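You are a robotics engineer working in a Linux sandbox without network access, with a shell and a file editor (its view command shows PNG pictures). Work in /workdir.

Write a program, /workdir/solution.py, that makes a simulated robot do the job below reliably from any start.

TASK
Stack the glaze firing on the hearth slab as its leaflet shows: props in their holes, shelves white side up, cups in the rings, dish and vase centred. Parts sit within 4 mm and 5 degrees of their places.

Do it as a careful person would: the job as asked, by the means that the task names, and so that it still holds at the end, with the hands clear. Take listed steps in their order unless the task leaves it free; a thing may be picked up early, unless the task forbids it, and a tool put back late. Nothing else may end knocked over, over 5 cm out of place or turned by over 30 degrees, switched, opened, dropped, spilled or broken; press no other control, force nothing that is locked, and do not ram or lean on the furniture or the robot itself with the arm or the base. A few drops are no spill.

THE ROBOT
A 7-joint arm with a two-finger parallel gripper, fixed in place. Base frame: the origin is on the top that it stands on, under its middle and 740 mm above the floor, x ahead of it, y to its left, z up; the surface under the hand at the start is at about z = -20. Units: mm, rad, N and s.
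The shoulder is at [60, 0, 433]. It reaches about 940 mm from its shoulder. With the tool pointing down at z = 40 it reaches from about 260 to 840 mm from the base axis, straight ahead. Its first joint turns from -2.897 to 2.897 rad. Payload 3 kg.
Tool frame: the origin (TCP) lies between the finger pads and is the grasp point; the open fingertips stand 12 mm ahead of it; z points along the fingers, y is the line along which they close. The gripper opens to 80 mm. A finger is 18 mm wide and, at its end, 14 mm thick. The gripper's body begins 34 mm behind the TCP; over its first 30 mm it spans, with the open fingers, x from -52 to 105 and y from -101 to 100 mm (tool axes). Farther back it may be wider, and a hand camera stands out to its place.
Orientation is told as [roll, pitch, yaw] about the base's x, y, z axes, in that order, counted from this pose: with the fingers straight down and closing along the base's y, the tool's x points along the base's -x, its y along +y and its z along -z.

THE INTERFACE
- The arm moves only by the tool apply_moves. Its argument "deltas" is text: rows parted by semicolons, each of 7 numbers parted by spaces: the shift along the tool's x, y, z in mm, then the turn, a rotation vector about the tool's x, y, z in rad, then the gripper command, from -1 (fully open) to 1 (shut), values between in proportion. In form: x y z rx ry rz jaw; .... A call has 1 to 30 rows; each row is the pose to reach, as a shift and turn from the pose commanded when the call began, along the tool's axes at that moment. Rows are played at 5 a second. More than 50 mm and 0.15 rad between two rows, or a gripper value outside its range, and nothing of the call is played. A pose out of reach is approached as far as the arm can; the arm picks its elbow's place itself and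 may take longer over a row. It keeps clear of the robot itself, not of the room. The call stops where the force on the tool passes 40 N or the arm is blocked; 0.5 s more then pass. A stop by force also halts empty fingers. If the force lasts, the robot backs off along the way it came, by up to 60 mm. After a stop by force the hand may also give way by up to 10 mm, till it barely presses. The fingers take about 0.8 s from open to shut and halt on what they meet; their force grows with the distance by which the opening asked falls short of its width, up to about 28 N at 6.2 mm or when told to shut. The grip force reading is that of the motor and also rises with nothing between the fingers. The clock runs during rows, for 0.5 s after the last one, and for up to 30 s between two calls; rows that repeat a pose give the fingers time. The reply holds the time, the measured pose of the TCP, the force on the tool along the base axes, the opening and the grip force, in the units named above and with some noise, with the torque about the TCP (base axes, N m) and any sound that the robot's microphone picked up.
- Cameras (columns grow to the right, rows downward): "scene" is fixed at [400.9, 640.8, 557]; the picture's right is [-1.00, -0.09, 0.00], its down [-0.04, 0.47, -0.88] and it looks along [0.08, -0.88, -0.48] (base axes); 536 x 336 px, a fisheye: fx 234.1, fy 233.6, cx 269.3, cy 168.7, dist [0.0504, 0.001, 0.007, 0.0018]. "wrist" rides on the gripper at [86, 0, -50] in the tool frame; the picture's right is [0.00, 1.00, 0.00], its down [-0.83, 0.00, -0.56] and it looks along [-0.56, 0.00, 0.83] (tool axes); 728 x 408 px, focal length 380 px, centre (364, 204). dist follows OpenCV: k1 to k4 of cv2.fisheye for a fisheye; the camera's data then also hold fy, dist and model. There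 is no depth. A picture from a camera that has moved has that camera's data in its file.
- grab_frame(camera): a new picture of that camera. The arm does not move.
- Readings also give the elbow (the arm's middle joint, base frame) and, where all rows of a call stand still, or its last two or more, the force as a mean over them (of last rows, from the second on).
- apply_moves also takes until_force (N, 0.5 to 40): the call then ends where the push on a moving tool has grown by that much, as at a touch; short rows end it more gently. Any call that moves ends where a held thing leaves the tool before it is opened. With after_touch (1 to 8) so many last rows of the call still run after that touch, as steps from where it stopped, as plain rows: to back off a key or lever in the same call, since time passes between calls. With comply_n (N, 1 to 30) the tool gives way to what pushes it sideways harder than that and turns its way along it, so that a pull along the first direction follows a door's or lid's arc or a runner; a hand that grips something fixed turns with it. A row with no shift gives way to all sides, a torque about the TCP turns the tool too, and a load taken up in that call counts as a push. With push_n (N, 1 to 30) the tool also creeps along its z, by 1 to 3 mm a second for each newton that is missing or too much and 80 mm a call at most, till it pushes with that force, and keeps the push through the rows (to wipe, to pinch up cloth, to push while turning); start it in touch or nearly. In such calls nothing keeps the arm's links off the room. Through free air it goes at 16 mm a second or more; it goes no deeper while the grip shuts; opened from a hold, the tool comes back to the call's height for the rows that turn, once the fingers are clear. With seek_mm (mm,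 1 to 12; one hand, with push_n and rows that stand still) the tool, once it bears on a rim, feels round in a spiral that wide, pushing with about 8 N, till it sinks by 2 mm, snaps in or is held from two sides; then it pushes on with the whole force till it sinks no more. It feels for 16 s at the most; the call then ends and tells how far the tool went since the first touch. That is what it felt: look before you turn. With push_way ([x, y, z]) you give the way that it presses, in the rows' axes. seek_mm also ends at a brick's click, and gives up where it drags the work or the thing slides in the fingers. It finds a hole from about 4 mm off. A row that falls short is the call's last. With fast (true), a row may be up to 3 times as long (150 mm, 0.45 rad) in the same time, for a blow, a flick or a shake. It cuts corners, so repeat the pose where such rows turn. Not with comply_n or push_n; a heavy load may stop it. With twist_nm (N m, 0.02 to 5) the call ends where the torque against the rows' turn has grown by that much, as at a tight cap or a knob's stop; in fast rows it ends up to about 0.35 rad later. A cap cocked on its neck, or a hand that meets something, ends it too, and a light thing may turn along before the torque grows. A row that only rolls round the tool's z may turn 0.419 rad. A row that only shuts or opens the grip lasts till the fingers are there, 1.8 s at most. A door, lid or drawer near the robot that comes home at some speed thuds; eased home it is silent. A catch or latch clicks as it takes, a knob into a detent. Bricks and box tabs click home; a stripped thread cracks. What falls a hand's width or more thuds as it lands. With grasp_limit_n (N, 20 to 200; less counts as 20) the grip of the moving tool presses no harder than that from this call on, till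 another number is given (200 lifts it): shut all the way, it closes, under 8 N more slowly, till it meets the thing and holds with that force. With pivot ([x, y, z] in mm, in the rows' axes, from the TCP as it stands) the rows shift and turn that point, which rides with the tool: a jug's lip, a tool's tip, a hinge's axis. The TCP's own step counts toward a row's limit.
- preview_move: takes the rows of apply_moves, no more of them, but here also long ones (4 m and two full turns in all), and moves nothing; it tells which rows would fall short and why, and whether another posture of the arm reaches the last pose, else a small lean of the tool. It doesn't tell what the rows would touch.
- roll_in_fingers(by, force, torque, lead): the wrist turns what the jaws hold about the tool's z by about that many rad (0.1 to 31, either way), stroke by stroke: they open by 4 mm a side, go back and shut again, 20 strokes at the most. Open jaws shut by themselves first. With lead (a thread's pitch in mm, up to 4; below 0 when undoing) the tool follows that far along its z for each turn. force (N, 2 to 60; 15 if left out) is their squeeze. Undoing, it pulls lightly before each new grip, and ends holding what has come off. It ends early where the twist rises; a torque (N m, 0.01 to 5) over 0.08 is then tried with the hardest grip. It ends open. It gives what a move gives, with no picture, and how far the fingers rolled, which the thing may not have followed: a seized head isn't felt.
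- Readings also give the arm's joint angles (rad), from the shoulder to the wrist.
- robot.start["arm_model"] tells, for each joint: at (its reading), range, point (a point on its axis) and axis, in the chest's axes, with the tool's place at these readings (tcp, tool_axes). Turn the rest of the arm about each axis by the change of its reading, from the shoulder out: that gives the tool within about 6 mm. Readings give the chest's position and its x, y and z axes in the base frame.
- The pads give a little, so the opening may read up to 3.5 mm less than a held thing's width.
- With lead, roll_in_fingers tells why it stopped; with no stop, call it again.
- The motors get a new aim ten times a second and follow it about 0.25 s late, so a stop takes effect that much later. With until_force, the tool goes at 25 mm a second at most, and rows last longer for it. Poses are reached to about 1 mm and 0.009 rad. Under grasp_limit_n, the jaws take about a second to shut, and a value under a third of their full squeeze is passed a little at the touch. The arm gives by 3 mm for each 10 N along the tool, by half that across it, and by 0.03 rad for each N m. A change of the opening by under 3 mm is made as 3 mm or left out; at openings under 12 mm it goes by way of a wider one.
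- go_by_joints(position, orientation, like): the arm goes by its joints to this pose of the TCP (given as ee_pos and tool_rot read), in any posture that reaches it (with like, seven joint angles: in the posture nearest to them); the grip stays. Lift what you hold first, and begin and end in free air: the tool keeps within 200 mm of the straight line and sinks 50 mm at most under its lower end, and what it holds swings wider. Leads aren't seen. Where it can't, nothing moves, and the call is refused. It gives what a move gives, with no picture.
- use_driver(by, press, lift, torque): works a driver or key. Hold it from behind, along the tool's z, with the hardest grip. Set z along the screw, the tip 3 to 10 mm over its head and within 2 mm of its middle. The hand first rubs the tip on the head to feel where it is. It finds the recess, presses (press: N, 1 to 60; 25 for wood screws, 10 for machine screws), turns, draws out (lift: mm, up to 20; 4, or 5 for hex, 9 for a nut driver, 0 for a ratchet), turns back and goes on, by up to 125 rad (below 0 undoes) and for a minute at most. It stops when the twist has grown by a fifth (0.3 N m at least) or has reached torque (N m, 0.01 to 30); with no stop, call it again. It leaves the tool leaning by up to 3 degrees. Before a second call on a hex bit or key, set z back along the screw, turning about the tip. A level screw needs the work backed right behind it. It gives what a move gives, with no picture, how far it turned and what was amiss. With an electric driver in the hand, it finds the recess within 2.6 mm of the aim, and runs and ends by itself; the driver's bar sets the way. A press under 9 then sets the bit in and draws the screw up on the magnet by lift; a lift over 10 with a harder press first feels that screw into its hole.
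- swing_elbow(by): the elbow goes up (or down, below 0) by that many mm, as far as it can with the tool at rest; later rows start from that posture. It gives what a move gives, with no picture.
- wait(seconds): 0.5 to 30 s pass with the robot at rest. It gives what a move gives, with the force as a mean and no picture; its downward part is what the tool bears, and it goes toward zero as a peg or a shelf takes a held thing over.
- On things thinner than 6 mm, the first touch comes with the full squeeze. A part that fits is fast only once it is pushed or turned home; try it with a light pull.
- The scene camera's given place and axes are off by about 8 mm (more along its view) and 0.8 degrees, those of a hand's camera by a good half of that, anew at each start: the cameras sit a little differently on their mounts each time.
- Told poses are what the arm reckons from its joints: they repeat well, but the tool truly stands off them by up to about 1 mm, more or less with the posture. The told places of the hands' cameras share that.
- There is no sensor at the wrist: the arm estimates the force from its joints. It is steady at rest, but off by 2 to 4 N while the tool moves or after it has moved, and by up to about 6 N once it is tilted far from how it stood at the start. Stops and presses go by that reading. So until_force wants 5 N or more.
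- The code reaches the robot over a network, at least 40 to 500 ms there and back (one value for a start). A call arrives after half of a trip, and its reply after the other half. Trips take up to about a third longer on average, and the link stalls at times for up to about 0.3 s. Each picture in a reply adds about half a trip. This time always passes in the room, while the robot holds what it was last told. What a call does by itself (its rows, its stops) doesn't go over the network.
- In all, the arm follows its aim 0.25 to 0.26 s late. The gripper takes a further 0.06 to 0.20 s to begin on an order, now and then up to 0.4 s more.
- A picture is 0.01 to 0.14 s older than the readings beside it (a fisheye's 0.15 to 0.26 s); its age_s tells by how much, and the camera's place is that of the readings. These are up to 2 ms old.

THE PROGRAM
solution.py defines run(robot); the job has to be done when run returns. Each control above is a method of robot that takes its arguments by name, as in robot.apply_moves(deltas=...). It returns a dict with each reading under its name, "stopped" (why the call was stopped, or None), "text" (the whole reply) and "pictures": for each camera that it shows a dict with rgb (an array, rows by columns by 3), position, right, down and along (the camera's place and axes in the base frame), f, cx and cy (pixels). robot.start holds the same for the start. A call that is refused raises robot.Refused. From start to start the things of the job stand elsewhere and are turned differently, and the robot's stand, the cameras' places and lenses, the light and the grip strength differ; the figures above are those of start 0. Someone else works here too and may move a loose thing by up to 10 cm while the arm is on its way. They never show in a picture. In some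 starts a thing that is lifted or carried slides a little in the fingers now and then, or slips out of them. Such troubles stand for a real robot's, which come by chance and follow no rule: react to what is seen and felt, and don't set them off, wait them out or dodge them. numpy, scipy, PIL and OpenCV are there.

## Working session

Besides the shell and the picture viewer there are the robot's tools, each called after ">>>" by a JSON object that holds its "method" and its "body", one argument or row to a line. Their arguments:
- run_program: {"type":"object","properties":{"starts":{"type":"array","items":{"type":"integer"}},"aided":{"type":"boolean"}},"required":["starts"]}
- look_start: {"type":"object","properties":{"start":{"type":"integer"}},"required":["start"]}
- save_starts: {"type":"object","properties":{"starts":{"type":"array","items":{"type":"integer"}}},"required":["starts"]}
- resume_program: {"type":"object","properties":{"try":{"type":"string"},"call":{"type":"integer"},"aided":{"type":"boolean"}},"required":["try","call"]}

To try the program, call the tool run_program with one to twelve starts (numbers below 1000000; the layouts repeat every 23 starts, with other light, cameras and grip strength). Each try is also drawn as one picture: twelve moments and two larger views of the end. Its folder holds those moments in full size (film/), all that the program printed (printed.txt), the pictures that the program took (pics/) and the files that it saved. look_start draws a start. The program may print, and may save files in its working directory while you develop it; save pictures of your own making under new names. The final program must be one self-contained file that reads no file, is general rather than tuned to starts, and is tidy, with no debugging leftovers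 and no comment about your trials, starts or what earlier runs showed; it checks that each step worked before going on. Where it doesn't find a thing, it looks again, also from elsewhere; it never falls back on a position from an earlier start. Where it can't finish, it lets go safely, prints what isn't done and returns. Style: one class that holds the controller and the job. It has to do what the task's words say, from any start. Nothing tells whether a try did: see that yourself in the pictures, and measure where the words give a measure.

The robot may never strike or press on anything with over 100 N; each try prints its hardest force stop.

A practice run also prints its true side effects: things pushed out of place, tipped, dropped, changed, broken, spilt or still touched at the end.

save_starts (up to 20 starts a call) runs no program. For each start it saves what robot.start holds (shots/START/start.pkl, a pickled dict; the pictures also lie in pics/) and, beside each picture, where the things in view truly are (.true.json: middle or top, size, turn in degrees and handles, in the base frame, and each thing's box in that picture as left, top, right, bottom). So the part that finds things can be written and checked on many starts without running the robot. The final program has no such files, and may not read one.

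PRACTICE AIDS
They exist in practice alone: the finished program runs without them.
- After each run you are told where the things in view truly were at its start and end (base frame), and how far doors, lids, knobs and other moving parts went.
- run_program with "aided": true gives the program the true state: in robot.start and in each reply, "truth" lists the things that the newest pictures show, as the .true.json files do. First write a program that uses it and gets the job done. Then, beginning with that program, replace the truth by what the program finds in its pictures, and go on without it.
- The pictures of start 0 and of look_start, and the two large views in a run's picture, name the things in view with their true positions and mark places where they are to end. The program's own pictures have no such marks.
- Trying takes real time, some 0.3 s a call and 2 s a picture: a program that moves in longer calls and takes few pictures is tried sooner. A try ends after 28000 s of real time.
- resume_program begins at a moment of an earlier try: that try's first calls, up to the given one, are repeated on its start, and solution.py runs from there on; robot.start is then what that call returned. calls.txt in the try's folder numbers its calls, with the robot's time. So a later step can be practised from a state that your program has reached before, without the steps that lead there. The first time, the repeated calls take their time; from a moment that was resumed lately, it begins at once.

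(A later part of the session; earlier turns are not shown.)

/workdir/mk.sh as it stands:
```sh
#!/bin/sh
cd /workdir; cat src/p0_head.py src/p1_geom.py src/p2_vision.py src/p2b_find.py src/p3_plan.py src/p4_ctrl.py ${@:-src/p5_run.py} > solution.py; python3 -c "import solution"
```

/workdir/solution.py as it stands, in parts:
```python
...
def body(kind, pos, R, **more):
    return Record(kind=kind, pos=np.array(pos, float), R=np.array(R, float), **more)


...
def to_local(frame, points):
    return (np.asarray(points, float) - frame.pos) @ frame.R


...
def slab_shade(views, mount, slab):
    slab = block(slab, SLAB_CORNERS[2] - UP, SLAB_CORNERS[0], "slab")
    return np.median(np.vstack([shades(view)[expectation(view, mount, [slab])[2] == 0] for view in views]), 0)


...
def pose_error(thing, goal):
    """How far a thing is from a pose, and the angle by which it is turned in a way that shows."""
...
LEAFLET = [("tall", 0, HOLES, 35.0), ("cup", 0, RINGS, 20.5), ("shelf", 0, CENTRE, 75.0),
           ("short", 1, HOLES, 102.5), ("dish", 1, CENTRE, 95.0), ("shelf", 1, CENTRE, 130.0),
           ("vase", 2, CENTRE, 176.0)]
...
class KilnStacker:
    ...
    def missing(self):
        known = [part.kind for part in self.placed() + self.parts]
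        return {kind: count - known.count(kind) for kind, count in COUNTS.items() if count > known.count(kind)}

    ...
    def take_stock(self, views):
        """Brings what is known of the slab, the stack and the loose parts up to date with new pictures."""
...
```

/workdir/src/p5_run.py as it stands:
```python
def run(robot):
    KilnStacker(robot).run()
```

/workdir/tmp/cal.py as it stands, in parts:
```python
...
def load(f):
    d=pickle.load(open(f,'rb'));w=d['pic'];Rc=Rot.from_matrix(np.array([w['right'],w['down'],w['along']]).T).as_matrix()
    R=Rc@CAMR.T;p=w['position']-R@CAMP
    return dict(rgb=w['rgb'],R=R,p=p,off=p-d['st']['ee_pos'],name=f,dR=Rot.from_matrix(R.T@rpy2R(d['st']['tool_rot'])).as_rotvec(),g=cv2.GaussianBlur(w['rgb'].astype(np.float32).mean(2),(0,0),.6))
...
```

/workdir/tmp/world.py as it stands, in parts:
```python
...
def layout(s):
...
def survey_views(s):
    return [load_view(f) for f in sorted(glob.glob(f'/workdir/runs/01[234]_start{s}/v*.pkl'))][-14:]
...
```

```bash
cd /workdir && cat src/p2b_find.py
```

```text
# ---------------------------------------------------------------- finding the parts

# Mixtures for the parts' shades, less the slab's: a weight, then three means and three spreads.
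SHADES = {
    "vase": [(0.8, 0.04, -0.13, -0.3, 0.08, 0.025, 0.25), (0.2, 0.23, -0.08, -0.75, 0.1, 0.05, 0.4)],
    "dish": [(0.5, -0.05, 0.14, -0.8, 0.06, 0.025, 0.3), (0.5, 0.0, 0.08, -0.45, 0.1, 0.035, 0.3)],
    "cup": [(0.35, -0.58, -0.03, -1.2, 0.08, 0.02, 0.3), (0.25, -0.43, -0.04, -0.2, 0.07, 0.015, 0.25),
            (0.4, -0.2, -0.04, -0.5, 0.16, 0.025, 0.35)],
    "prop": [(0.3, -0.08, -0.04, -0.75, 0.06, 0.016, 0.3), (0.7, -0.22, -0.056, -0.33, 0.04, 0.014, 0.25)],
}
FAMILIES = {"vase": ("vase",), "dish": ("dish",), "cup": ("cup",), "prop": PROPS}
SHADE_BINS = np.array([0.035, 0.014, 0.2])


def shades(view):
    """Red over blue, green over both, and lightness, as logarithms, at half a picture's size."""
    rgb = cv2.GaussianBlur(view.rgb.astype(np.float32), (0, 0), 0.8)
    logs = np.log(cv2.resize(rgb, None, fx=0.5, fy=0.5, interpolation=cv2.INTER_AREA) + 2)
    return logs @ np.array([[1, 0, -1], [-0.5, 1, -0.5], [1 / 3, 1 / 3, 1 / 3]], np.float32).T


def expectation(view, mount, things, grow=0.0):
    """The halved camera of a picture, and for each of its pixels the depth and index of the thing there."""
    camera = camera_of(view, mount)
    camera.f, camera.centre = camera.f / 2, (camera.centre - 0.5) / 2
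    rows, columns = np.indices(np.array(view.rgb.shape[:2]) // 2)
    rays = np.dstack([columns - camera.centre[0], rows - camera.centre[1], np.full(rows.shape, camera.f)]) / camera.f
    depth, which = first_hit(camera.pos, (rays @ camera.R.T).astype(np.float32), things + fingers(view), grow)
    return camera, np.minimum(depth, 3000).astype(np.float32), which


def slab_shade(views, mount, slab):
    slab = block(slab, SLAB_CORNERS[2] - UP, SLAB_CORNERS[0], "slab")
    return np.median(np.vstack([shades(view)[expectation(view, mount, [slab])[2] == 0] for view in views]), 0)


def evidence(view, mount, things, reference):
    """For each pixel, how much more it is like a part of each family than like what lies behind (-1 to 1)."""
    camera, depth, which = expectation(view, mount, things, 2.0)
    shade = shades(view) - reference
    cells = tuple(np.clip(shade / SHADE_BINS + [32, 24, 15], 0, [63, 47, 19]).astype(int).transpose(2, 0, 1))
    usual = np.full(which.shape, 0.3)
    for index in np.unique(which):
        region = which == index
        counts = np.zeros((64, 48, 20))
        np.add.at(counts, tuple(cell[region] for cell in cells), 1 / (region.sum() + 300) / SHADE_BINS.prod())
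        about = ndimage.maximum_filter(region, 3)
        usual[about] = np.maximum(usual, ndimage.gaussian_filter(counts, 0.6)[cells])[about]
    maps = {}
    for family, mixture in SHADES.items():
        like = sum(weight * np.exp(-0.5 * norm((shade - rest[:3]) / rest[3:]) ** 2) / np.prod(rest[3:]) / 15.7
                   for weight, *rest in mixture)
        maps[family] = np.clip(np.log(like / usual + 1e-9) / 1.5 + 0.3, -1, 1).astype(np.float32)
    return Record(view=view, camera=camera, depth=depth, maps=maps)


def votes(sight, image, points):
    """An image's values where points show in it; 0 for those that are hidden."""
    local = to_local(sight.camera, points)
    pixels = local[..., :2] / np.maximum(local[..., 2:], 15) * sight.camera.f + sight.camera.centre
    shown = in_frame(sight.camera, pixels, 0) & (local[..., 2] > 15)
    return sample(image, pixels) * (shown & (local[..., 2] < sample(sight.depth, pixels) + 3))


@functools.lru_cache(None)
def facets(kind):
    """Points on a round part's outside, their normals scaled by the area they stand for, and which are coloured."""
    half = HALF[kind] - PEG * (kind in PROPS)
    heights = np.linspace(-half, half, int(half / 5) + 2)
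    radii = radius_at(kind, heights * 0.999)
    profile = np.vstack([(0, -half), np.c_[radii, heights], (radii[-1] * 0.6, half), (0, half)])
    middles, sides = (profile[1:] + profile[:-1]) / 2, np.diff(profile, axis=0)
    out = heading((np.arange(10) + np.arange(len(middles))[:, None] * 0.38) * 36 * DEG)
    points = (middles[:, None, :1] * out + middles[:, None, 1:] * UP).reshape(-1, 3)
    normals = (sides[:, None, 1:] * out - sides[:, None, :1] * UP) * middles[:, None, :1] * np.pi / 5
    return points, normals.reshape(-1, 3), (points[:, 2] > BARE_FOOT - half) | (kind in PROPS)


def backing(kind, pos, axes, sights, solids):
    """For many poses of a part, the evidence within its silhouettes (mm2), less a price for sinking into things."""
    x = unit(np.cross([0.01, 0.02, 1.0], axes))
    R = np.stack([x, np.cross(axes, x), axes], 1)
    points, normals, coloured = facets(kind)
    points, normals, total = points @ R + pos[:, None], normals @ R, 0
    for sight in sights:
        area = np.maximum(normals @ unit(sight.camera.pos - pos)[..., None], 0)[..., 0]
        vote = votes(sight, sight.maps["prop" if kind in PROPS else kind], points)
        total = total + (vote * area) @ np.where(coloured, 1, 0.1)
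    sunk = np.min([distance(solid, points[:, ::3]).min(1) for solid in solids], 0)
    return total - 60 * len(sights) * np.maximum(-1 - sunk, 0)


def search_poses(kind, seed, sights, solids):
    """The best backed poses about a point: one that stands upright, and free ones that differ in their axes."""
    ticks = np.arange(-21, 22, 3.0)
    pos = seed + np.stack(np.broadcast_arrays(ticks, ticks[:, None], 0), -1).reshape(-1, 3)
    pos[:, 2] = ground(pos, solids) + HALF[kind]
    scores = backing(kind, pos, np.tile(UP, (len(pos), 1)), sights, solids)
    standing = body(kind, pos[scores.argmax()], np.eye(3), score=1.15 * scores.max())

    random, around = np.random.default_rng(0), heading(np.arange(12) * 30 * DEG)
    axes = np.vstack([UP, -UP, unit(around[::2] + UP), around[:6 if kind in PROPS else 12]])
    pos = np.tile(seed, (len(axes), 1))
    for spread, draws, kept in ((10, 30, 20), (7, 16, 20), (5, 16, 8), (4, 24, 6), (3, 24, 4), (2, 24, 4), (1.2, 24, 4)):
        noise = random.normal(0, spread, (len(pos), draws, 7)) * np.linspace(0, 1, draws)[:, None] ** 0.5
        pos = (pos[:, None] + 0.7 * noise[..., :3] + noise[..., 6:] * axes[:, None] * HALF[kind] / 25).reshape(-1, 3)
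        axes = unit(axes[:, None] + noise[..., 3:6] * min(1 / 35, 0.15 / spread)).reshape(-1, 3)
        scores = backing(kind, pos, axes, sights, solids)
        leaders = scores.reshape(-1, draws).argmax(1) + np.arange(0, len(pos), draws)
        leaders = leaders[np.argsort(-scores[leaders])]
        alike = axes[leaders] @ axes[leaders].T
        alike = np.abs(alike) if kind in PROPS else alike
        leaders = leaders[~np.tril(alike > (0.95 if spread < 6 else 2), -1).any(1)][:kept]
        pos, axes, scores = pos[leaders], axes[leaders], scores[leaders]
    return [standing] + [body(kind, p, frame_along(axis), score=score) for p, axis, score in zip(pos, axes, scores)]


def ground(points, solids):
    """The height of the highest level top under each point."""
    height = np.full(points.shape[:-1], TABLE_Z)
    for solid in solids:
        if solid.kind in ("block", "shelf") and solid.R[2, 2] > 0.99:
            top = solid.pos[2] + (SHELF_HALF if solid.kind == "shelf" else solid.half[2])
            under = (distance(solid, points * [1, 1, 0] + (top - 1) * UP) < 0) & (top < points[..., 2] + 15)
            height = np.where(under, np.maximum(height, top), height)
    return height


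def upright(part, solids):
    """A part that nearly stands upright on one of the solids, set exactly so; else the part as it is."""
    axis = part.R[:, 2] * (np.sign(part.R[2, 2]) if part.kind in PROPS else 1)
    above = part.pos[2] - ground(part.pos, solids) - HALF[part.kind]
    for sunk in (0, PEG)[:1 + (part.kind in PROPS)]:
        if tilt_of(axis) < 5 * DEG and abs(above + sunk) < (2 if part.kind in PROPS else 4):
            return body(part.kind, part.pos - (above + sunk) * UP, np.eye(3))
    return part


def pin_down(rough, views, mount, others):
    """Fits a round part to its edges from a rough pose, free to shift and to tilt."""
    result = Record(thing=rough)
    for reaches in ((6, 4, 3), (3, 2, 1.5)):
        result = fit(result.thing, views, mount, others, (5, 5, 5, 0.12, 0.12, 0.001), reaches, result.thing.R)
        if result.share < 0.3:
            break
    return result


def variants(part, kinds):
    """Poses that a middling fit may have been mistaken for: a prop of the other length, and shaken ones."""
    for kind, end in itertools.product(set(kinds) - {part.kind}, (1, -1)):
        yield body(kind, part.pos + end * (HALF[kind] - HALF[part.kind]) * part.R[:, 2], part.R)
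    for shake in np.random.default_rng(0).normal(0, 3, (4, 6)):
        yield body(part.kind, part.pos + shake[:3], turn(shake[3:] / 25) @ part.R)


def best_fit(guesses, views, mount, others, *kinds):
    """The best fit from rough poses and then from its variants; it stops at one that meets nearly all its edges."""
    def improve(result, poses):
        for rough in poses:
            if result.share < 0.8:
                result = max(result, pin_down(rough, views, mount, others), key=lambda entry: entry.share)
        return result

    result = improve(Record(share=-1, count=0), guesses)
    return improve(result, variants(result.thing, kinds)) if result.share > 0.35 else result


def measured(result, solids):
    """The part of a fit, marked as sure where several pictures agree on it well."""
    part = result.thing if result.thing.kind == "shelf" else upright(result.thing, solids)
    return body(part.kind, part.pos, part.R, share=result.share,
                sure=len(result.edges) > 1 and result.count > 120 and result.share > 0.7)


def search_places(board, things):
    """A grid of the points at which a loose part may be."""
    xs, ys = np.arange(-470, 520, 7.0), np.arange(-250, 180, 7.0)
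    plan = to_world(board, np.stack(np.broadcast_arrays(xs, ys[:, None], 200.0), -1))
    floor = plan * [1, 1, 0] + ground(plan, things)[..., None] * UP
    return (floor[:, :, None] + np.arange(12, 64, 10)[:, None] * UP).reshape(len(ys), -1, 3)


def find_parts(views, mount, scenery, reference, places, wanted):
    """Looks about the given points for so many parts of each kind, and gives those that it finds."""
    sights = [evidence(view, mount, scenery, reference) for view in views]
    found = []
    for family, kinds in FAMILIES.items():
        open_places, failures = np.ones(places.shape[:2], bool), 0
        while failures < 4 and any(sum(part.kind == kind and part.share > 0.75 for part in found) < wanted.get(kind, 0)
                                   for kind in kinds):
            blur = 3 if family == "prop" else 5
            tally = open_places * sum(votes(sight, cv2.GaussianBlur(sight.maps[family], (0, 0), blur), places)
                                      for sight in sights)
            if tally.max() < 0.3:
                break
            peak = places.reshape(-1, 3)[tally.argmax()]
            weights = np.maximum(tally - 0.6 * tally.max(), 0) * (norm(places - peak) < 32)
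            seed = np.tensordot(weights, places) / weights.sum()
            open_places &= norm(places - peak) > 18
            near = [sight for sight in sights if in_frame(sight.camera, project(sight.camera, seed), -20)]
            solids = [thing for thing in scenery + found if distance(thing, seed) < 90]
            guesses = sorted((pose for kind in kinds for pose in search_poses(kind, seed, near, solids)),
                             key=lambda pose: -pose.score)
            guesses = [pose for pose in guesses[:5] if pose.score > max(0.5 * guesses[0].score, 400)]
            result = best_fit(guesses, [sight.view for sight in near], mount, scenery + found, *kinds)
            if result.share < 0.55 or result.count < 60 or any(distance(part, result.thing.pos) < 5 for part in found):
                failures += 1
                continue
            part = measured(result, solids)
            found.append(part)
            for sight in near:
                covered = expectation(sight.view, mount, [part], 2.0)[2] == 0
                for image in sight.maps.values():
                    image[covered] = np.minimum(image[covered], 0) * 0.3
    found.sort(key=lambda part: -part.share)
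    return [part for kind, count in wanted.items() for part in [p for p in found if p.kind == kind][:count]]


def racked_shelves(board):
    return [carried(board, body("shelf", [RACK_X, y, 71.3], rot(0, RACK_TILT) @ rot(2, -90 * DEG))) for y in RACK_YS]


def fit_shelf(guesses, views, mount, others):
    fits = [fit(guess, views, mount, others, (4, 4, 4, 0.03, 0.03, 0.03), (7, 4, 2.5, 1.5), guess.R) for guess in guesses]
    return max(fits, key=lambda result: result.share)


def whiteness(shelf, views, mount, others, reference):
    """How much whiter a shelf's top face looks than the slab, and its other face browner; 0 if neither shows."""
    votes_cast = [0.0]
    for view, side in itertools.product(views, (1, -1)):
        camera = camera_of(view, mount)
        points = to_world(shelf, np.vstack([circle(side * SHELF_HALF * UP, r, 12)[0] for r in (25, 50)]))
        seen = in_sight(view, camera, points, others)
        if side * unit(to_local(shelf, camera.pos))[2] > 0.2 and seen.sum() > 5:
            warmth = np.median(sample(shades(view), project(camera, points[None, seen]) / 2)[..., 0]) - reference[0]
            votes_cast.append(side * (0.08 - warmth))
    return np.mean(votes_cast)


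def find_shelves(views, mount, scenery, reference, board, wanted):
    """Looks for shelves in the racks, either way round and anywhere along them."""
    found, racked = [], racked_shelves(board)
    for shelf in racked:
        if len(found) == wanted or any(t.kind == "shelf" and norm(t.pos - shelf.pos) < 40 for t in scenery):
            continue
        others = scenery + [other for other in racked if other is not shelf and wanted > 1]
        if whiteness(shelf, views, mount, others, reference) < 0:
            shelf = body("shelf", shelf.pos, shelf.R @ rot(0, np.pi))
        turns = [body("shelf", shelf.pos, shelf.R @ rot(2, angle)) for angle in (0, np.pi / 3)]
        for shifts in ([0], [10, -10, 20, -20, 30, -30, 40, -40]):
            result = fit_shelf([shifted(pose, shift * board.R[:, 0]) for pose in turns for shift in shifts],
                               views, mount, others)
            if result.share > 0.65 and result.count > 100:
                found.append(measured(result, []))
                break
    return found


def fit_held(load, view, mount, others):
    """A held part's fit. It lies between the pads, so it can only have slid along them and turned on them."""
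    def attempt(start, loose):
        slack = np.array([3, 0.4, 3, 0.005, 0.06, 0.005]) if loose else np.array([0.7, 0.3, 0.7, 0.004, 0.008, 0.004])
        return fit(start, [view], mount, others, slack, (4, 2.5, 1.5, 1) if loose else (1.5, 1), view.tool.R)

    def slid(x, z, angle):
        held = relative(view.tool, load)
        return carried(view.tool, body(load.kind, rot(1, angle) @ held.pos + [x, 0, z], rot(1, angle) @ held.R))

    result, free = attempt(load, False), attempt(load, True)
    shift, tilt = pose_error(free.thing, result.thing)
    if free.share > max(result.share - 0.03, 0.6) and (shift > 1.5 or tilt > 0.025):
        result = free
    slides = [(x, z, 0) for x, z in ((0, 6), (6, 0), (-6, 0), (0, -6), (0, 13), (13, 0), (-13, 0))]
    for x, z, angle in slides + [(0, z, sign * a) for a in (0.15, 0.3, 0.5, 0.75) for z in (0, 6) for sign in (1, -1)]:
        if result.share < 0.75:
            other = attempt(slid(x, z, angle), True)
            result = other if other.share > max(result.share + 0.12, 0.6) and other.count >= 25 else result
    return result


def pose_error(thing, goal):
    """How far a thing is from a pose, and the angle by which it is turned in a way that shows."""
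    if thing.kind in ("shelf", "slab"):
        angle = min(norm(turn_of(thing.R @ rot(2, k * 120 * DEG) @ goal.R.T)) for k in range(3))
    else:
        along = thing.R[:, 2] @ goal.R[:, 2]
        angle = np.arccos(np.clip(abs(along) if thing.kind in PROPS else along, -1, 1))
    return norm(thing.pos - goal.pos), angle


def in_place(part, goal):
    if part.kind != goal.kind:
        return False
    shift, angle = pose_error(part, goal)
    seated = part.kind != "shelf" or tilt_of(part.R[:, 2]) < 1.5 * DEG
    return shift < 2.8 and angle < 3.5 * DEG and seated
```

```bash
cd /workdir && cat src/p3_plan.py; cat tmp/dev_lib.py; cat tmp/world.py
```

```text
# ---------------------------------------------------------------- grasps and ways

GRIP_DEPTHS = {"tall": (14, 22, 32), "short": (13, 20), "cup": (5, 10, 16), "dish": (6, 10), "vase": (7, 50)}
SLACK, STAND_OFF = 13.0, 70.0


def gripping(point, along, closing, short_by=0.0):
    return body("tool", point - short_by * along, np.column_stack([np.cross(closing, along), closing, along]))


@functools.lru_cache(None)
def grips(kind):
    """The ways to hold a part, best first: the tool in the part's axes, the width held and a cost."""
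    found = []
    if kind == "shelf":
        corners = SHELF_FLAT / 0.866 * heading(np.arange(30, 360, 60) * DEG)
        for angle, side in itertools.product(np.radians([128, 135, 143, 150, 158, 165, 172, 180]), (1, -1)):
            edge = SHELF_FLAT / np.cos((angle + 30 * DEG) % (60 * DEG) - 30 * DEG)
            tool = gripping((edge - 22) * heading(angle), -heading(angle), side * UP)
            rays = to_local(tool, corners) - CAMERA_AT
            corner_shows = (unit(rays[np.argmin(norm(rays))]) @ CAMERA_AXES[:, 2]) > np.cos(21 * DEG)
            found.append(Record(tool=tool, width=2 * SHELF_HALF, cost=2 * abs(angle - 160 * DEG) + 1.5 * ~corner_shows))
        return sorted(found, key=lambda grip: grip.cost)
    part = body(kind, np.zeros(3), np.eye(3))
    pad = np.array([(x, 0, z) for x in np.linspace(-9, 9, 7) for z in np.linspace(-9, 12, 15)])
    for depth, lean, short_by, side in itertools.product(
            GRIP_DEPTHS[kind], np.radians(np.arange(0, 141, 10)), (0, 4, 7), (1, -1)):
        along = -np.array([np.sin(lean), 0, np.cos(lean)])
        tool = gripping((HALF[kind] - depth) * UP, along, np.array([0.0, side, 0]), short_by)
        x, _, z = to_world(tool, pad).T
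        width = 2 * np.sqrt(np.max((radius_at(kind, z) ** 2 - x ** 2) * (z < HALF[kind])))
        ways = backed(tool, np.linspace(0, 40, 6)[:, None])
        if gap(ways.pos, ways.R, hand_balls(width + SLACK), [part]).min() > 3:
            spare = depth - short_by * np.cos(lean) - PEG * (kind in PROPS)
            cost = 0.8 * lean + 0.02 * short_by ** 2 * np.sin(lean) + 0.12 * max(8 - spare, 0) + 0.01 * short_by
            if spare > -1:
                found.append(Record(tool=tool, width=width, cost=cost))
    return sorted(found, key=lambda grip: grip.cost)


def turned_copies(thing, both_ends=False):
    """The poses in which a part looks the same."""
    turns = rot(2, np.arange(0, 360, 120 if thing.kind == "shelf" else 10) * DEG)
    if both_ends and thing.kind in PROPS:
        turns = np.concatenate([turns, rot(0, np.pi) @ turns])
    return body(thing.kind, np.tile(thing.pos, (len(turns), 1)), thing.R @ turns)


def tools_on(copies, grip):
    return body("tool", copies.pos + copies.R @ grip.tool.pos, copies.R @ grip.tool.R)


def tipped_shelves(goal, grip, tip):
    """A shelf's poses with its far hole on the peg and the held side raised, as the wide hand may need."""
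    poses = []
    for R in turned_copies(goal).R:
        near = unit(R @ grip.tool.pos)
        pivot = min(to_world(goal, HOLES - SHELF_HALF * UP), key=lambda hole: hole @ near) - 13.5 * near
        tipping = turn(np.cross(near, UP) * tip)
        poses.append((pivot + tipping @ (goal.pos - pivot), tipping @ R))
    return body("shelf", *zip(*poses))


def way_out(part, obstacles):
    """The shift that lifts a part off its place, as nearly straight up as its neighbours allow."""
    if part.kind == "shelf":
        normal = part.R[:, 2]
        return 70 * unit(UP - normal * normal[2]) if abs(normal[2]) < 0.7 else 45 * UP
    ways = np.vstack([UP] + [unit(UP + k * heading(np.arange(12) * 30 * DEG)) for k in (0.4, 1.0)])
    steps = np.array([10, 25, 40, 55])[:, None, None]
    gaps = gap(steps * ways, np.eye(3), np.pad(skin(part), ((0, 0), (0, 1))), obstacles)
    return 55 * ways[np.argmax(np.minimum(gaps / [[4], [8], [10], [10]], 1).min(0) + 1.2 * ways[:, 2])]


def crowding(tools, width, opening, lift, obstacles):
    """A cost for how near the hand comes to things as it backs off open or lifts shut; inf at a touch."""
    back = backed(tools, np.array([0, 15, 32, 50, STAND_OFF])[:, None, None])
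    up = shifted(tools, np.array([0.3, 0.65, 1])[:, None, None] * lift)
    cost = 0
    for fixed, least, ample in ((True, 2.0, 6.0), (False, 2.0, 11.0)):
        things = [thing for thing in obstacles if (thing.kind == "block") == fixed]
        room = np.minimum(gap(back.pos, tools.R, hand_balls(opening), things).min(0),
                          gap(up.pos, tools.R, hand_balls(width), things).min(0))
        cost = cost + np.where(room < least, np.inf, 3 * (np.maximum(ample - room, 0) / (ample - least)) ** 2)
    return cost


def strain(q):
    """A cost for postures near a joint's end, at full stretch or with the elbow far aside."""
    room = np.minimum(q - JOINT_LOW, JOINT_HIGH - q)
    return ((np.maximum(0.3 - room, 0) ** 2).sum(-1) * 12 + 8 * np.maximum(0.95 - q[..., 3], 0) ** 2
            + 0.5 * q[..., 2] ** 2 + 3 * np.maximum(0.3 - q[..., 1], 0) * np.abs(q[..., 2]))


def ranked_postures(tool, near, obstacles):
    """The postures for a pose that keep the arm clear, and their costs, best first."""
    q = postures(tool)
    q = q[q[:, 3] > STRETCHED]
    if not len(q):
        return q, np.zeros(0)
    room = arm_gap(q, obstacles)
    cost = strain(q) + 0.2 * norm(q - near) + 2 * (np.maximum(30 - room, 0) / 24) ** 2
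    order = [i for i in np.argsort(cost) if room[i] > 6]
    return q[order], cost[order]


def best_stand(copies, grip, opening, lift, near, obstacles, limit, extra=0.0):
    """The cheapest way for the hand to be at one of a part's poses, with its postures there."""
    tools = tools_on(copies, grip)
    flange = norm(tools.pos - WRIST[2] * tools.R[..., 2] - SHOULDER)
    costs = extra + 0.6 * tilt_of(-tools.R[..., 2]) ** 2 * (copies.kind != "shelf")
    chosen = np.flatnonzero((tools.R[:, 2, 2] < 0.1) & (flange < 806) & (costs < limit))
    if not len(chosen):
        return None
    tools = body("tool", tools.pos[chosen], tools.R[chosen])
    costs = costs[chosen] + crowding(tools, grip.width, opening, lift, obstacles)
    best = None
    for i in np.argsort(costs):
        if costs[i] >= limit:
            break
        tool = body("tool", tools.pos[i], tools.R[i])
        for q, cost in list(zip(*ranked_postures(tool, near, obstacles)))[:12:4]:
            if costs[i] + cost >= limit:
                break
            ends = [follow(q, backed(tool, STAND_OFF)), follow(q, shifted(tool, lift))]
            if all(end is not None for end in ends) and arm_gap(np.array(ends), obstacles).min() > 6:
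                limit = costs[i] + cost
                best = Record(tool=tool, q=q, q_back=ends[0], q_up=ends[1], lift=lift, opening=opening,
                              cost=limit, part=body(copies.kind, copies.pos[chosen[i]], copies.R[chosen[i]]))
    return best


def plan_take(part, grip, lift, near, obstacles, limit=np.inf):
    copies = turned_copies(part, both_ends=True)
    if part.kind == "shelf" and part.R[2, 2] > 0.99:
        return plan_put(part, grip, near, obstacles, limit)
    if part.kind == "shelf":
        obstacles = [thing for thing in obstacles if thing.kind != "block" or thing.name != "rack"]
    return best_stand(copies, grip, grip.width + SLACK, lift, near, obstacles, limit)


def plan_put(goal, grip, near, obstacles, limit=np.inf):
    if goal.kind != "shelf":
        return best_stand(turned_copies(goal), grip, grip.width + 10, 45 * UP, near, obstacles, limit)
    best = None
    for tip in np.radians([0, 2, 4, 6, 7.5, 9, 11]):
        opening = grip.width + 8 + 4 * SHELF_FLAT * np.sin(tip)
        best = best_stand(tipped_shelves(goal, grip, tip), grip, opening, 35 * UP, near, obstacles,
                          best.cost if best else limit, 14 * tip) or best
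    return best


def plan_move(part, goal, near, obstacles, limit=np.inf):
    """The cheapest grip with which a part can be both taken and set at a goal, or None."""
    lift, best = way_out(part, obstacles), None
    for grip in grips(part.kind):
        if grip.cost >= limit:
            break
        take = plan_take(part, grip, lift, near, obstacles, limit - grip.cost)
        put = take and plan_put(goal, grip, take.q, obstacles, limit - grip.cost - take.cost)
        if put:
            best = Record(part=part, goal=goal, grip=grip, take=take, put=put, cost=grip.cost + take.cost + put.cost)
            limit = best.cost - 0.15
    return best


def resting_places(kind, board, obstacles):
    """For each of the roomiest spots on the board, a round part's poses there: standing, then lying."""
    xs, ys = np.arange(-360, 361, 15.0), np.arange(-110, 111, 15.0)
    spots = to_world(board, np.stack(np.broadcast_arrays(xs, ys[:, None], BOARD_Z), -1).reshape(-1, 3))
    room = np.min([distance(thing, spots + 8 * UP) for thing in obstacles
                   if thing.kind != "block" or thing.name not in ("table", "board")], 0)
    merit = np.where(room > HALF[kind] + 12, np.minimum(room, 90) - 0.2 * norm(spots - SHOULDER), -np.inf)
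    yaws = np.arange(0, 360, 30) * DEG if kind in ("cup", *PROPS) else []
    places = []
    while np.isfinite(merit.max()) and len(places) < 5:
        spot = spots[merit.argmax()]
        merit[norm(spots - spot) < 80] = -np.inf
        places.append([body(kind, spot + HALF[kind] * UP, np.eye(3))] + [
            body(kind, spot + PROFILES[kind][:, 0].max() * UP, frame_along(heading(yaw))) for yaw in yaws])
    return places


def plan_detour(part, goals, board, near, obstacles, limit=18.0):
    """A move to a place on the board from which a part can go on to one of the goals, if any are given.

    A lying pot may also go on by being stood up first.
    """
    lift, best = way_out(part, obstacles), None
    places = resting_places(part.kind, board, obstacles + [part])
    takes = [(grip, plan_take(part, grip, lift, near, obstacles, 9)) for grip in grips(part.kind)]
    takes = sorted((entry for entry in takes if entry[1]), key=lambda entry: entry[0].cost + entry[1].cost)[:8]
    aims = [(goal, 0.0) for goal in goals]
    if goals and part.kind not in PROPS and part.R[2, 2] < 0.5:
        aims += [(poses[0], 3.0) for poses in places[:2]]
    onwards = []
    for grip in grips(part.kind)[::2] if takes else []:
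        cost = 8.0
        for aim, extra in aims:
            put = plan_put(aim, grip, near, obstacles, cost - extra)
            cost = put.cost + extra if put else cost
        if cost < 8:
            onwards.append((grip, grip.cost + cost))
    for poses in places if takes else []:
        for pose in poses:
            onward = np.inf if goals else 0.0
            spare = limit - takes[0][0].cost - takes[0][1].cost
            for grip, cost in onwards:
                take = plan_take(pose, grip, 55 * UP, near, obstacles, min(onward, spare) - cost)
                onward = take.cost + cost if take else onward
            for grip, take in takes:
                put = plan_put(pose, grip, take.q, obstacles, limit - onward - grip.cost - take.cost)
                if put:
                    limit = onward + grip.cost + take.cost + put.cost
                    best = Record(part=part, goal=pose, grip=grip, take=take, put=put, cost=limit)
        if best and best.cost < 9:
            break
    return best


def in_the_way(goal, parts):
    """The loose parts that a part would meet as it comes down to a goal, or that a shelf there would bury."""
    if goal.kind == "shelf":
        return [part for part in parts if norm((part.pos - goal.pos)[:2]) < 105 and part.pos[2] > SLAB_Z]
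    way = np.vstack([skin(goal), skin(goal) + 40 * UP])
    return [part for part in parts if distance(part, way).min() < 4]


def choose_move(goals, parts, fixed, board, near):
    """The next move: a part to one of the goals, by way of the board if need be, or a neighbour out of its way.

    Lying parts go first, since they leave the hand the least choice.
    """
    def without(part, things):
        return [thing for thing in things if thing is not part]

    kind, options = goals[0].kind, []
    suited = sorted((part for part in parts if part.kind == kind),
                    key=lambda part: (abs(part.R[2, 2]) > 0.95, norm(part.pos - goals[0].pos)))
    for part in suited:
        obstacles, move = fixed + without(part, parts), None
        free = [goal for goal in goals if not in_the_way(goal, without(part, parts))]
        for goal in free:
            move = plan_move(part, goal, near, obstacles, move.cost - 0.3 if move else 12) or move
        if free and kind != "shelf" and (not move or move.cost > 7):
            move = plan_detour(part, free, board, near, obstacles, move.cost - 1.5 if move else 18) or move
        if move and move.take.cost < 2.5 and kind != "shelf":
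            return move
        options += [move] if move else []
    if options:
        return min(options, key=lambda move: move.take.cost + 0.5 * move.cost)
    neighbours = sorted(((distance(part, other.pos), i) for part in suited for i, other in enumerate(parts)
                         if other is not part), key=lambda entry: entry[0])
    for part in [part for goal in goals for part in in_the_way(goal, parts)] + [parts[i] for d, i in neighbours if d < 120]:
        move = part.kind != "shelf" and plan_detour(part, [], board, near, fixed + without(part, parts))
        if move:
            return move
    return None


def route(start, goal, cover, obstacles, ceiling):
    """Postures that lead by straight joint motions to a goal, soon rising over the ceiling; or None."""
    ends = np.array([start, goal])
    end_tools = tool_at(ends)

    def rooms(q, tools):
        return np.array([gap(tools.pos, tools.R, cover, obstacles), arm_gap(q, obstacles),
                         gap(tools.pos, tools.R, cover, [ceiling])])

    def clear(a, b, ease):
        q = np.linspace(a, b, int(np.abs(a - b).max() / 0.035) + 3)
        tools = tool_at(q)
        way = np.minimum(norm(tools.pos[:, None] - end_tools.pos), 300 * norm(q[:, None] - ends) - 3)
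        wanted = (end_rooms[:, None] - 2 + np.array([0.12, 0.05, 0.3])[:, None, None] * way * ease).min(2)
        return (rooms(q, tools) > np.minimum(wanted, np.array([[28], [16], [10]]) * ease)).all()

    end_rooms = rooms(ends, end_tools)
    end_rooms -= 0.2 * np.abs(end_rooms)
    if clear(start, goal, 1.0):
        return [goal]
    random = np.random.default_rng(0)
    for attempt in range(400):
        spread = 0.004 * max(attempt - 16, 0)
        shares = np.array([[0.5]] if attempt % 2 == 0 else [[0.08], [0.92]])
        vias = start + shares * (goal - start) + random.normal(0, min(spread, 0.5), (len(shares), 7))
        vias[:, 1] -= 0.07 * (attempt % 16 // 2 + 1)
        way = [start, *vias, goal]
        if within_limits(vias).all() and all(clear(a, b, 1 - attempt / 500) for a, b in zip(way, way[1:])):
            return way[1:]
    return None


def viewpoints(target, direction, reach, wide, near, cover, obstacles):
    """Postures from which the camera sees a target about as asked, best first.

    The camera is to look along a direction from so far off, with the picture's long side
    along the direction `wide` if one is given.
    """
    random, count = np.random.default_rng(1), 2500
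    spread = random.uniform(0.2, 1, (count, 1))
    ray = unit(unit(np.array(direction, float)) + random.normal(0, 0.3, (count, 3)) * spread)
    far = reach * np.exp(random.normal(0, 0.2, (count, 1)) * spread)
    side = random.normal(size=(count, 3))
    if wide is not None:
        side = 0.4 * spread * side + np.outer(random.choice([-1, 1], count), wide)
    down = unit(np.cross(ray, side))
    aside = random.normal(0, 0.12, (count, 3)) * spread * [1, 1.5, 0]
    R = np.stack([np.cross(down, ray), down, ray], -1) @ turn(aside - [0.06, 0, 0]) @ CAMERA_AXES.T
    pos = target - far * ray - R @ CAMERA_AT
    costs = (4 * norm(ray - unit(np.array(direction, float))) + 3 * np.abs(np.log(far[:, 0] / reach))
             + 2 * norm(aside) + 0.5 * (1 + R[:, 2, 2]))
    if wide is not None:
        costs += 2 * np.abs(down @ wide)
    costs[(norm(pos - WRIST[2] * R[..., 2] - SHOULDER) > 795) | (gap(pos, R, cover, obstacles) < 25)] = np.inf
    found = []
    for i in np.argsort(costs)[:np.isfinite(costs).sum()]:
        q, cost = ranked_postures(body("tool", pos[i], R[i]), near, obstacles)
        if len(q):
            found.append((costs[i] + 0.6 * cost[0] + 0.15 * norm(q[0] - near), q[0]))
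        if len(found) >= 25:
            break
    return [q for _, q in sorted(found, key=lambda entry: entry[0])]

import pickle,time
np.set_printoptions(precision=2,suppress=True,linewidth=170)
class Spy:
    def __init__(s,r): s.r=r;s.start=r.start;s.Refused=r.Refused;s.last=r.start;s.truth=r.start.get('truth')
    def go_by_joints(s,**k):
        try: s.last=s.r.go_by_joints(**k);return s.last
        except s.r.Refused as e: print('REFUSED',np.array(s.last['joint angles']),np.array(k['like']),str(e)[:90]);raise
    def apply_moves(s,**k): s.last=s.r.apply_moves(**k);return s.last
    def wait(s,**k): s.last=s.r.wait(**k);return s.last
    def grab_frame(s,**k):
        o=s.r.grab_frame(**k);s.truth=o.get('truth');return o
class Dev(KilnStacker):
    n=0
    def picture(s,told=None):
        v=super().picture(told)
        pickle.dump(dict(rgb=v.rgb,pos=v.tool.pos,R=v.tool.R,width=v.width,truth=s.robot.truth,t=s.robot.last['t']),open('v%03d.pkl'%s.n,'wb'));v.n=s.n;s.n+=1
        return v
import sys,json,time,pickle,glob;sys.path.insert(0,'/workdir/tmp')
import os
exec(''.join(open('/workdir/src/'+f).read() for f in('p0_head.py','p1_geom.py','p2_vision.py','p2b_find.py','p3_plan.py') if os.path.exists('/workdir/src/'+f)))
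np.set_printoptions(precision=2,suppress=True,linewidth=170)
from lay import things
def kind_of(t):
    n=t['name']
    if n=='kiln shelf': return 'shelf'
    if 'prop' in n: return n.split()[0]
    if 'glazed' in n: return n.split()[-1]
def part_of(t,board=None):
    k=kind_of(t);a=np.radians(t['yaw']-90);tl=np.radians(t['tilt'])
    R=frame_along(heading(a)*np.sin(tl)+UP*np.cos(tl))
    if k=='shelf': R=board.R@rot(0,80*DEG)@rot(2,-90*DEG)
    return body(k,t['centre'],R)
def layout(s):
    T=things(s);sh=np.array(sorted([t['centre'] for t in T if t['name']=='kiln shelf'])[0])
    Rb=rot(2,135*DEG);c=sh-Rb@[285,133,0];c[2]=0
    c=Rb@(np.round(Rb.T@c/10)*10)
    board=body('f',c,Rb);slab=body('slab',c+[0,0,17],Rb)
    P=[]
    for t in T:
        if kind_of(t) and kind_of(t)!='shelf':
            p=part_of(t,board)
            if not any(norm(p.pos-o.pos)<3 for o in P):P.append(p)
    P+=[carried(board,body('shelf',[285,y,71.3],rot(0,80*DEG)@rot(2,-90*DEG))) for y in RACK_YS]
    return board,slab,P
def goals(slab):
    G=[('tall',h+35*UP) for h in HOLES]+[('cup',h+20*UP) for h in RINGS]+[('shelf',75*UP)]+[('short',h+102.5*UP) for h in HOLES]+[('dish',95*UP),('shelf',130*UP),('vase',176*UP)]
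    return [carried(slab,body(k,p,np.eye(3))) for k,p in G]
def start_view(s):
    st=pickle.load(open(f'/workdir/shots/{s}/start.pkl','rb'));w=st['pictures']['wrist']
    return develop(Record(rgb=w['rgb'],tool=body('tool',st['ee_pos'],told_tool(w).R),width=80,f=w['f'],centre=np.array([363.5,203.5])))
def load_view(f):
    d=pickle.load(open(f,'rb'))
    return develop(Record(rgb=d['rgb'],tool=body('tool',d['pos'],d['R']),width=d['width'],f=380.4,centre=np.array([363.5,203.5]),truth=d.get('truth'),name=f))
def survey_views(s):
    return [load_view(f) for f in sorted(glob.glob(f'/workdir/runs/01[234]_start{s}/v*.pkl'))][-14:]
def draw(view,mount,things=(),res=None,sc=1):
    im=cv2.resize(view.rgb[...,::-1].copy(),None,fx=sc,fy=sc,interpolation=cv2.INTER_CUBIC);c=camera_of(view,mount)
    dot=lambda p,col:cv2.circle(im,tuple(np.clip((p+.5)*sc*8-4,-1e5,1e5).astype(int).tolist()),8,col,-1,cv2.LINE_AA,3)
    for t in things:
        P=to_world(t,outline(t,c)[0])
        for p in project(c,P[in_sight(view,c,P,[o for o in things if o is not t])]):dot(p,(0,0,255))
    if res:
        for e in res.edges:
            if e.view is view:
                for p,w in zip(e.pixels,e.weight): dot(p,(0,255,0) if w>.5 else (255,0,0))
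    return im
def sheet(I,cols,out='/workdir/tmp/m1.png',sc=1):
    I=[cv2.resize(i,None,fx=sc,fy=sc,interpolation=cv2.INTER_AREA) for i in I]
    while len(I)%cols:I.append(I[0]*0)
    cv2.imwrite(out,np.vstack([np.hstack(I[i:i+cols]) for i in range(0,len(I),cols)]))
DEBUG=False
```

```bash
cd /workdir && cat tmp/t18.py; ls runs; ls runs/010_start0 | head -80; ls runs/012_start1 | head -40
```

```text
import world
from world import *
world.DEBUG=len(sys.argv)==2
M=pickle.load(open('tmp/mounts.pkl','rb'))
for s in map(int,sys.argv[1:]):
    V=survey_views(s);b,sl,P=layout(s);m,sp,sR=M[s];slab=body('slab',sp,sR);board=body('f',sp*[1,1,0],sR);t=time.time()
    ref=slab_shade(V[:4],m,slab);sc=furniture(board,slab)+P[-2:]
    g=np.stack(np.meshgrid(np.arange(-470,520,7.),np.arange(-250,180,7.),np.arange(-6,60,9.),indexing='ij'),-1);g=to_world(board,g.reshape(len(g),-1,3))
    F=find_parts(V[4:],m,sc,ref,g,COUNTS);out=[];pickle.dump([(f.kind,f.pos,f.R) for f in F],open('tmp/found%d.pkl'%s,'wb'))
    for p in P[:-2]:
        c=[f for f in F if f.kind==p.kind];f=min(c,key=lambda f:norm(f.pos-p.pos)) if c else None
        if f is None or norm(f.pos-p.pos)>15: out.append('MISS %s %s'%(p.kind,to_local(b,p.pos).round()));continue
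        d=f.R[:,2]@p.R[:,2];a=np.arccos(np.clip(abs(d) if p.kind in PROPS else d,-1,1))/DEG
        out.append('%s %.1f/%.0f/%.2f%s'%(p.kind[0],norm(f.pos-p.pos),a,f.share,'!!' if (a>5 and p.R[2,2]>.99) or f.share<.75 or norm(f.pos-p.pos)>2 else ''))
    print(s,len(F),'%.0fs'%(time.time()-t),' '.join(out),flush=True)
002_start1
004_start1
005_start1
006_start1
007_start1
008_start1
009_start1
010_start0
011_start0
012_start0
012_start1
012_start10
012_start2
013_start11
013_start12
013_start13
013_start3
013_start4
013_start5
013_start6
013_start7
013_start8
013_start9
014_start14
014_start15
014_start16
014_start17
014_start18
014_start19
014_start20
014_start21
014_start22
calls.txt
film
film.png
pics
printed.txt
solution.py
v000_s.pkl
v001_s.pkl
v002_pre.pkl
v003_held.pkl
v004_near.pkl
v005_post.pkl
v006_pre.pkl
v007_held.pkl
v008_near.pkl
v009_post.pkl
v010_pre.pkl
v011_held.pkl
v012_near.pkl
v013_post.pkl
v014_pre.pkl
v015_held.pkl
v016_near.pkl
v017_post.pkl
v018_pre.pkl
v019_held.pkl
v020_near.pkl
v021_post.pkl
v022_pre.pkl
v023_held.pkl
v024_near.pkl
v025_post.pkl
v026_pre.pkl
v027_held.pkl
v028_near.pkl
v029_post.pkl
v030_pre.pkl
v031_held.pkl
v032_near.pkl
v033_post.pkl
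v034_pre.pkl
v035_held.pkl
v036_near.pkl
v037_post.pkl
v038_pre.pkl
v039_held.pkl
v040_near.pkl
v041_post.pkl
v042_pre.pkl
v043_held.pkl
v044_near.pkl
v045_post.pkl
v046_pre.pkl
v047_held.pkl
v048_near.pkl
v049_post.pkl
v050_pre.pkl
v051_held.pkl
v052_near.pkl
v053_post.pkl
calls.txt
film
film.png
pics
printed.txt
solution.py
v000.pkl
v001.pkl
v002.pkl
v003.pkl
v004.pkl
v005.pkl
v006.pkl
v007.pkl
v008.pkl
v009.pkl
v010.pkl
v011.pkl
v012.pkl
v013.pkl
v014.pkl
v015.pkl
v016.pkl
```

```bash
cd /workdir && cat > tmp/t27.py <<'EOF'
import sys,time,pickle,glob
sys.path.insert(0,'/workdir');sys.path.insert(0,'/workdir/tmp')
import world
from world import survey_views,layout,load_view
exec(open('/workdir/solution.py').read())
np.set_printoptions(precision=2,suppress=True,linewidth=170)
M=pickle.load(open('tmp/mounts.pkl','rb'))
def mk(s):
    k=KilnStacker.__new__(KilnStacker);m,sp,sR=M[s];k.mount=m;k.slab=body('slab',sp,sR);k.board=body('board',sp*[1,1,0],sR);k.parts=[]
    k.steps=[Record(kind=kind,tier=tier,spot=spot,height=height,part=None) for kind,tier,spots,height in LEAFLET for spot in spots]
    k.load=None;k.width=80
    return k
if __name__=='__main__':
  for s in map(int,sys.argv[1:]):
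    V=survey_views(s);k=mk(s);k.reference=slab_shade(V[:4],k.mount,k.slab);t=time.time()
    k.take_stock(V[4:]);print(s,'%.0fs'%(time.time()-t),k.missing(),[(p.kind,round(p.share,2),p.sure) for p in k.parts])
    b,sl,P=layout(s)
    for p in k.parts:
        if p.kind=='shelf': print([np.round(pose_error(p,q),3) for q in P[-2:]], to_local(k.board,p.pos))
    t=time.time();k.take_stock(V[4:]);print(s,'%.0fs'%(time.time()-t),k.missing(),[(p.kind,round(p.share,2),p.sure) for p in k.parts])
EOF
export OMP_NUM_THREADS=1; ./mk.sh; python3 tmp/t27.py 1 7 2>&1 | tail -30
```

```text
1 12s {} [('shelf', np.float32(0.91), np.True_), ('shelf', np.float32(0.93), np.True_), ('tall', np.float32(0.95), np.True_), ('tall', np.float32(0.95), np.True_), ('tall', np.float32(0.94), np.True_), ('short', np.float32(0.95), np.True_), ('short', np.float32(0.92), np.True_), ('short', np.float32(0.91), np.True_), ('cup', np.float32(0.97), np.True_), ('cup', np.float32(0.96), np.True_), ('cup', np.float32(0.93), np.True_), ('dish', np.float32(0.97), np.True_), ('vase', np.float32(0.93), np.True_)]
[array([0.84, 0.  ]), array([84.26,  0.  ])] [284.84  48.2   71.3 ]
[array([85.81,  0.  ]), array([0.85, 0.  ])] [284.81 133.26  71.39]
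1 3s {} [('shelf', np.float32(0.91), np.True_), ('shelf', np.float32(0.93), np.True_), ('tall', np.float32(0.95), np.True_), ('tall', np.float32(0.95), np.True_), ('tall', np.float32(0.94), np.True_), ('short', np.float32(0.95), np.True_), ('short', np.float32(0.92), np.True_), ('short', np.float32(0.91), np.True_), ('cup', np.float32(0.97), np.True_), ('cup', np.float32(0.96), np.True_), ('cup', np.float32(0.93), np.True_), ('dish', np.float32(0.97), np.True_), ('vase', np.float32(0.93), np.True_)]
7 14s {} [('shelf', np.float32(0.95), np.True_), ('shelf', np.float32(0.87), np.True_), ('tall', np.float32(0.96), np.True_), ('tall', np.float32(0.95), np.True_), ('tall', np.float32(0.94), np.True_), ('short', np.float32(0.95), np.True_), ('short', np.float32(0.92), np.True_), ('short', np.float32(0.92), np.True_), ('cup', np.float32(0.97), np.True_), ('cup', np.float32(0.94), np.True_), ('cup', np.float32(0.88), np.True_), ('dish', np.float32(0.99), np.True_), ('vase', np.float32(0.91), np.True_)]
[array([0.56, 0.  ]), array([84.51,  0.  ])] [285.05  48.36  71.36]
[array([85.48,  0.  ]), array([0.55, 0.  ])] [285.03 133.35  71.23]
7 4s {} [('shelf', np.float32(0.95), np.True_), ('shelf', np.float32(0.87), np.True_), ('tall', np.float32(0.96), np.True_), ('tall', np.float32(0.95), np.True_), ('tall', np.float32(0.95), np.True_), ('short', np.float32(0.95), np.True_), ('short', np.float32(0.92), np.True_), ('short', np.float32(0.92), np.True_), ('cup', np.float32(0.97), np.True_), ('cup', np.float32(0.94), np.True_), ('cup', np.float32(0.93), np.True_), ('dish', np.float32(0.99), np.True_), ('vase', np.float32(0.91), np.True_)]
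```

```bash
cd /workdir && head -5 runs/010_start0/calls.txt | cut -c1-200; grep -n -i refus runs/010_start0/calls.txt | cut -c1-200; python3 -c "
import pickle
d=pickle.load(open('runs/010_start0/v053_post.pkl','rb'))
for t in d['truth']: print(t)
" | cut -c1-330; cat tmp/a.txt tmp/b.txt | grep -c ==; grep -n "NO PLAN" tmp/a.txt tmp/b.txt
```

```text
1 2.6 s go_by_joints
2 4.4 s go_by_joints
3 4.5 s grab_frame
4 8.2 s go_by_joints
5 8.2 s grab_frame
{'name': 'tall kiln prop', 'centre': [436.0, 226.0, 31.0], 'size': [27.0, 27.0, 78.0], 'yaw': 70.0, 'tilt': 90, 'foot_top_z': [13.0, 48.0]}
{'name': 'tall kiln prop', 'centre': [553.0, 182.0, 30.0], 'size': [27.0, 27.0, 78.0], 'yaw': 54.0, 'tilt': 90, 'foot_top_z': [12.0, 49.0]}
{'name': 'tall kiln prop', 'centre': [606.0, 246.0, 30.0], 'size': [27.0, 27.0, 78.0], 'yaw': -119.0, 'tilt': 90, 'foot_top_z': [11.0, 49.0]}
{'name': 'glazed sake cup', 'centre': [578.0, 295.0, 37.0], 'size': [44.0, 42.0, 40.0], 'yaw': -155.0, 'tilt': 0, 'foot_top_z': [17.0, 57.0]}
{'name': 'glazed sake cup', 'centre': [570.0, 212.0, 37.0], 'size': [44.0, 42.0, 40.0], 'yaw': 125.0, 'tilt': 0, 'foot_top_z': [17.0, 57.0]}
{'name': 'glazed sake cup', 'centre': [353.0, 190.0, 6.0], 'size': [44.0, 42.0, 40.0], 'yaw': -68.0, 'tilt': 71, 'foot_top_z': [-24.0, 35.0]}
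{'name': 'kiln shelf', 'centre': [487.0, 321.0, 34.0], 'size': [159.0, 184.0, 10.0], 'yaw': 135.0, 'tilt': 28, 'foot_top_z': [-8.0, 77.0]}
{'name': 'short kiln prop', 'centre': [406.0, 132.0, -2.0], 'size': [27.0, 27.0, 53.0], 'yaw': -51.0, 'tilt': 103, 'foot_top_z': [-23.0, 19.0]}
{'name': 'short kiln prop', 'centre': [424.0, 405.0, 11.0], 'size': [27.0, 27.0, 53.0], 'yaw': 14.0, 'tilt': 75, 'foot_top_z': [-12.0, 34.0]}
{'name': 'short kiln prop', 'centre': [529.0, 266.0, 47.0], 'size': [27.0, 27.0, 53.0], 'yaw': -175.0, 'tilt': 51, 'foot_top_z': [18.0, 77.0]}
{'name': 'glazed salt dish', 'centre': [526.0, 270.0, 33.0], 'size': [57.0, 54.0, 30.0], 'yaw': 40.0, 'tilt': 3, 'foot_top_z': [16.0, 50.0]}
{'name': 'kiln shelf', 'centre': [499.0, 130.0, 19.0], 'size': [159.0, 184.0, 10.0], 'yaw': -57.0, 'tilt': 23, 'foot_top_z': [-30.0, 68.0]}
{'name': 'glazed posy vase', 'centre': [722.0, 46.0, 33.0], 'size': [54.0, 51.0, 82.0], 'yaw': -83.0, 'tilt': 0, 'foot_top_z': [-8.0, 75.0]}
{'name': 'hearth slab', 'centre': [534.0, 251.0, 5.0], 'size': [200.0, 200.0, 25.0], 'yaw': 135.0, 'tilt': 0, 'foot_top_z': [-8.0, 17.0]}
{'name': 'kiln board', 'centre': [537.0, 255.0, 1.0], 'size': [800.0, 320.0, 42.0], 'yaw': 135.0, 'tilt': 0, 'foot_top_z': [-20.0, 22.0]}
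{'name': 'leaflet', 'centre': [181.0, 209.0, 113.0], 'size': [420.0, 193.0, 265.0], 'yaw': 135.0, 'tilt': 0, 'foot_top_z': [-20.0, 245.0]}
7
```

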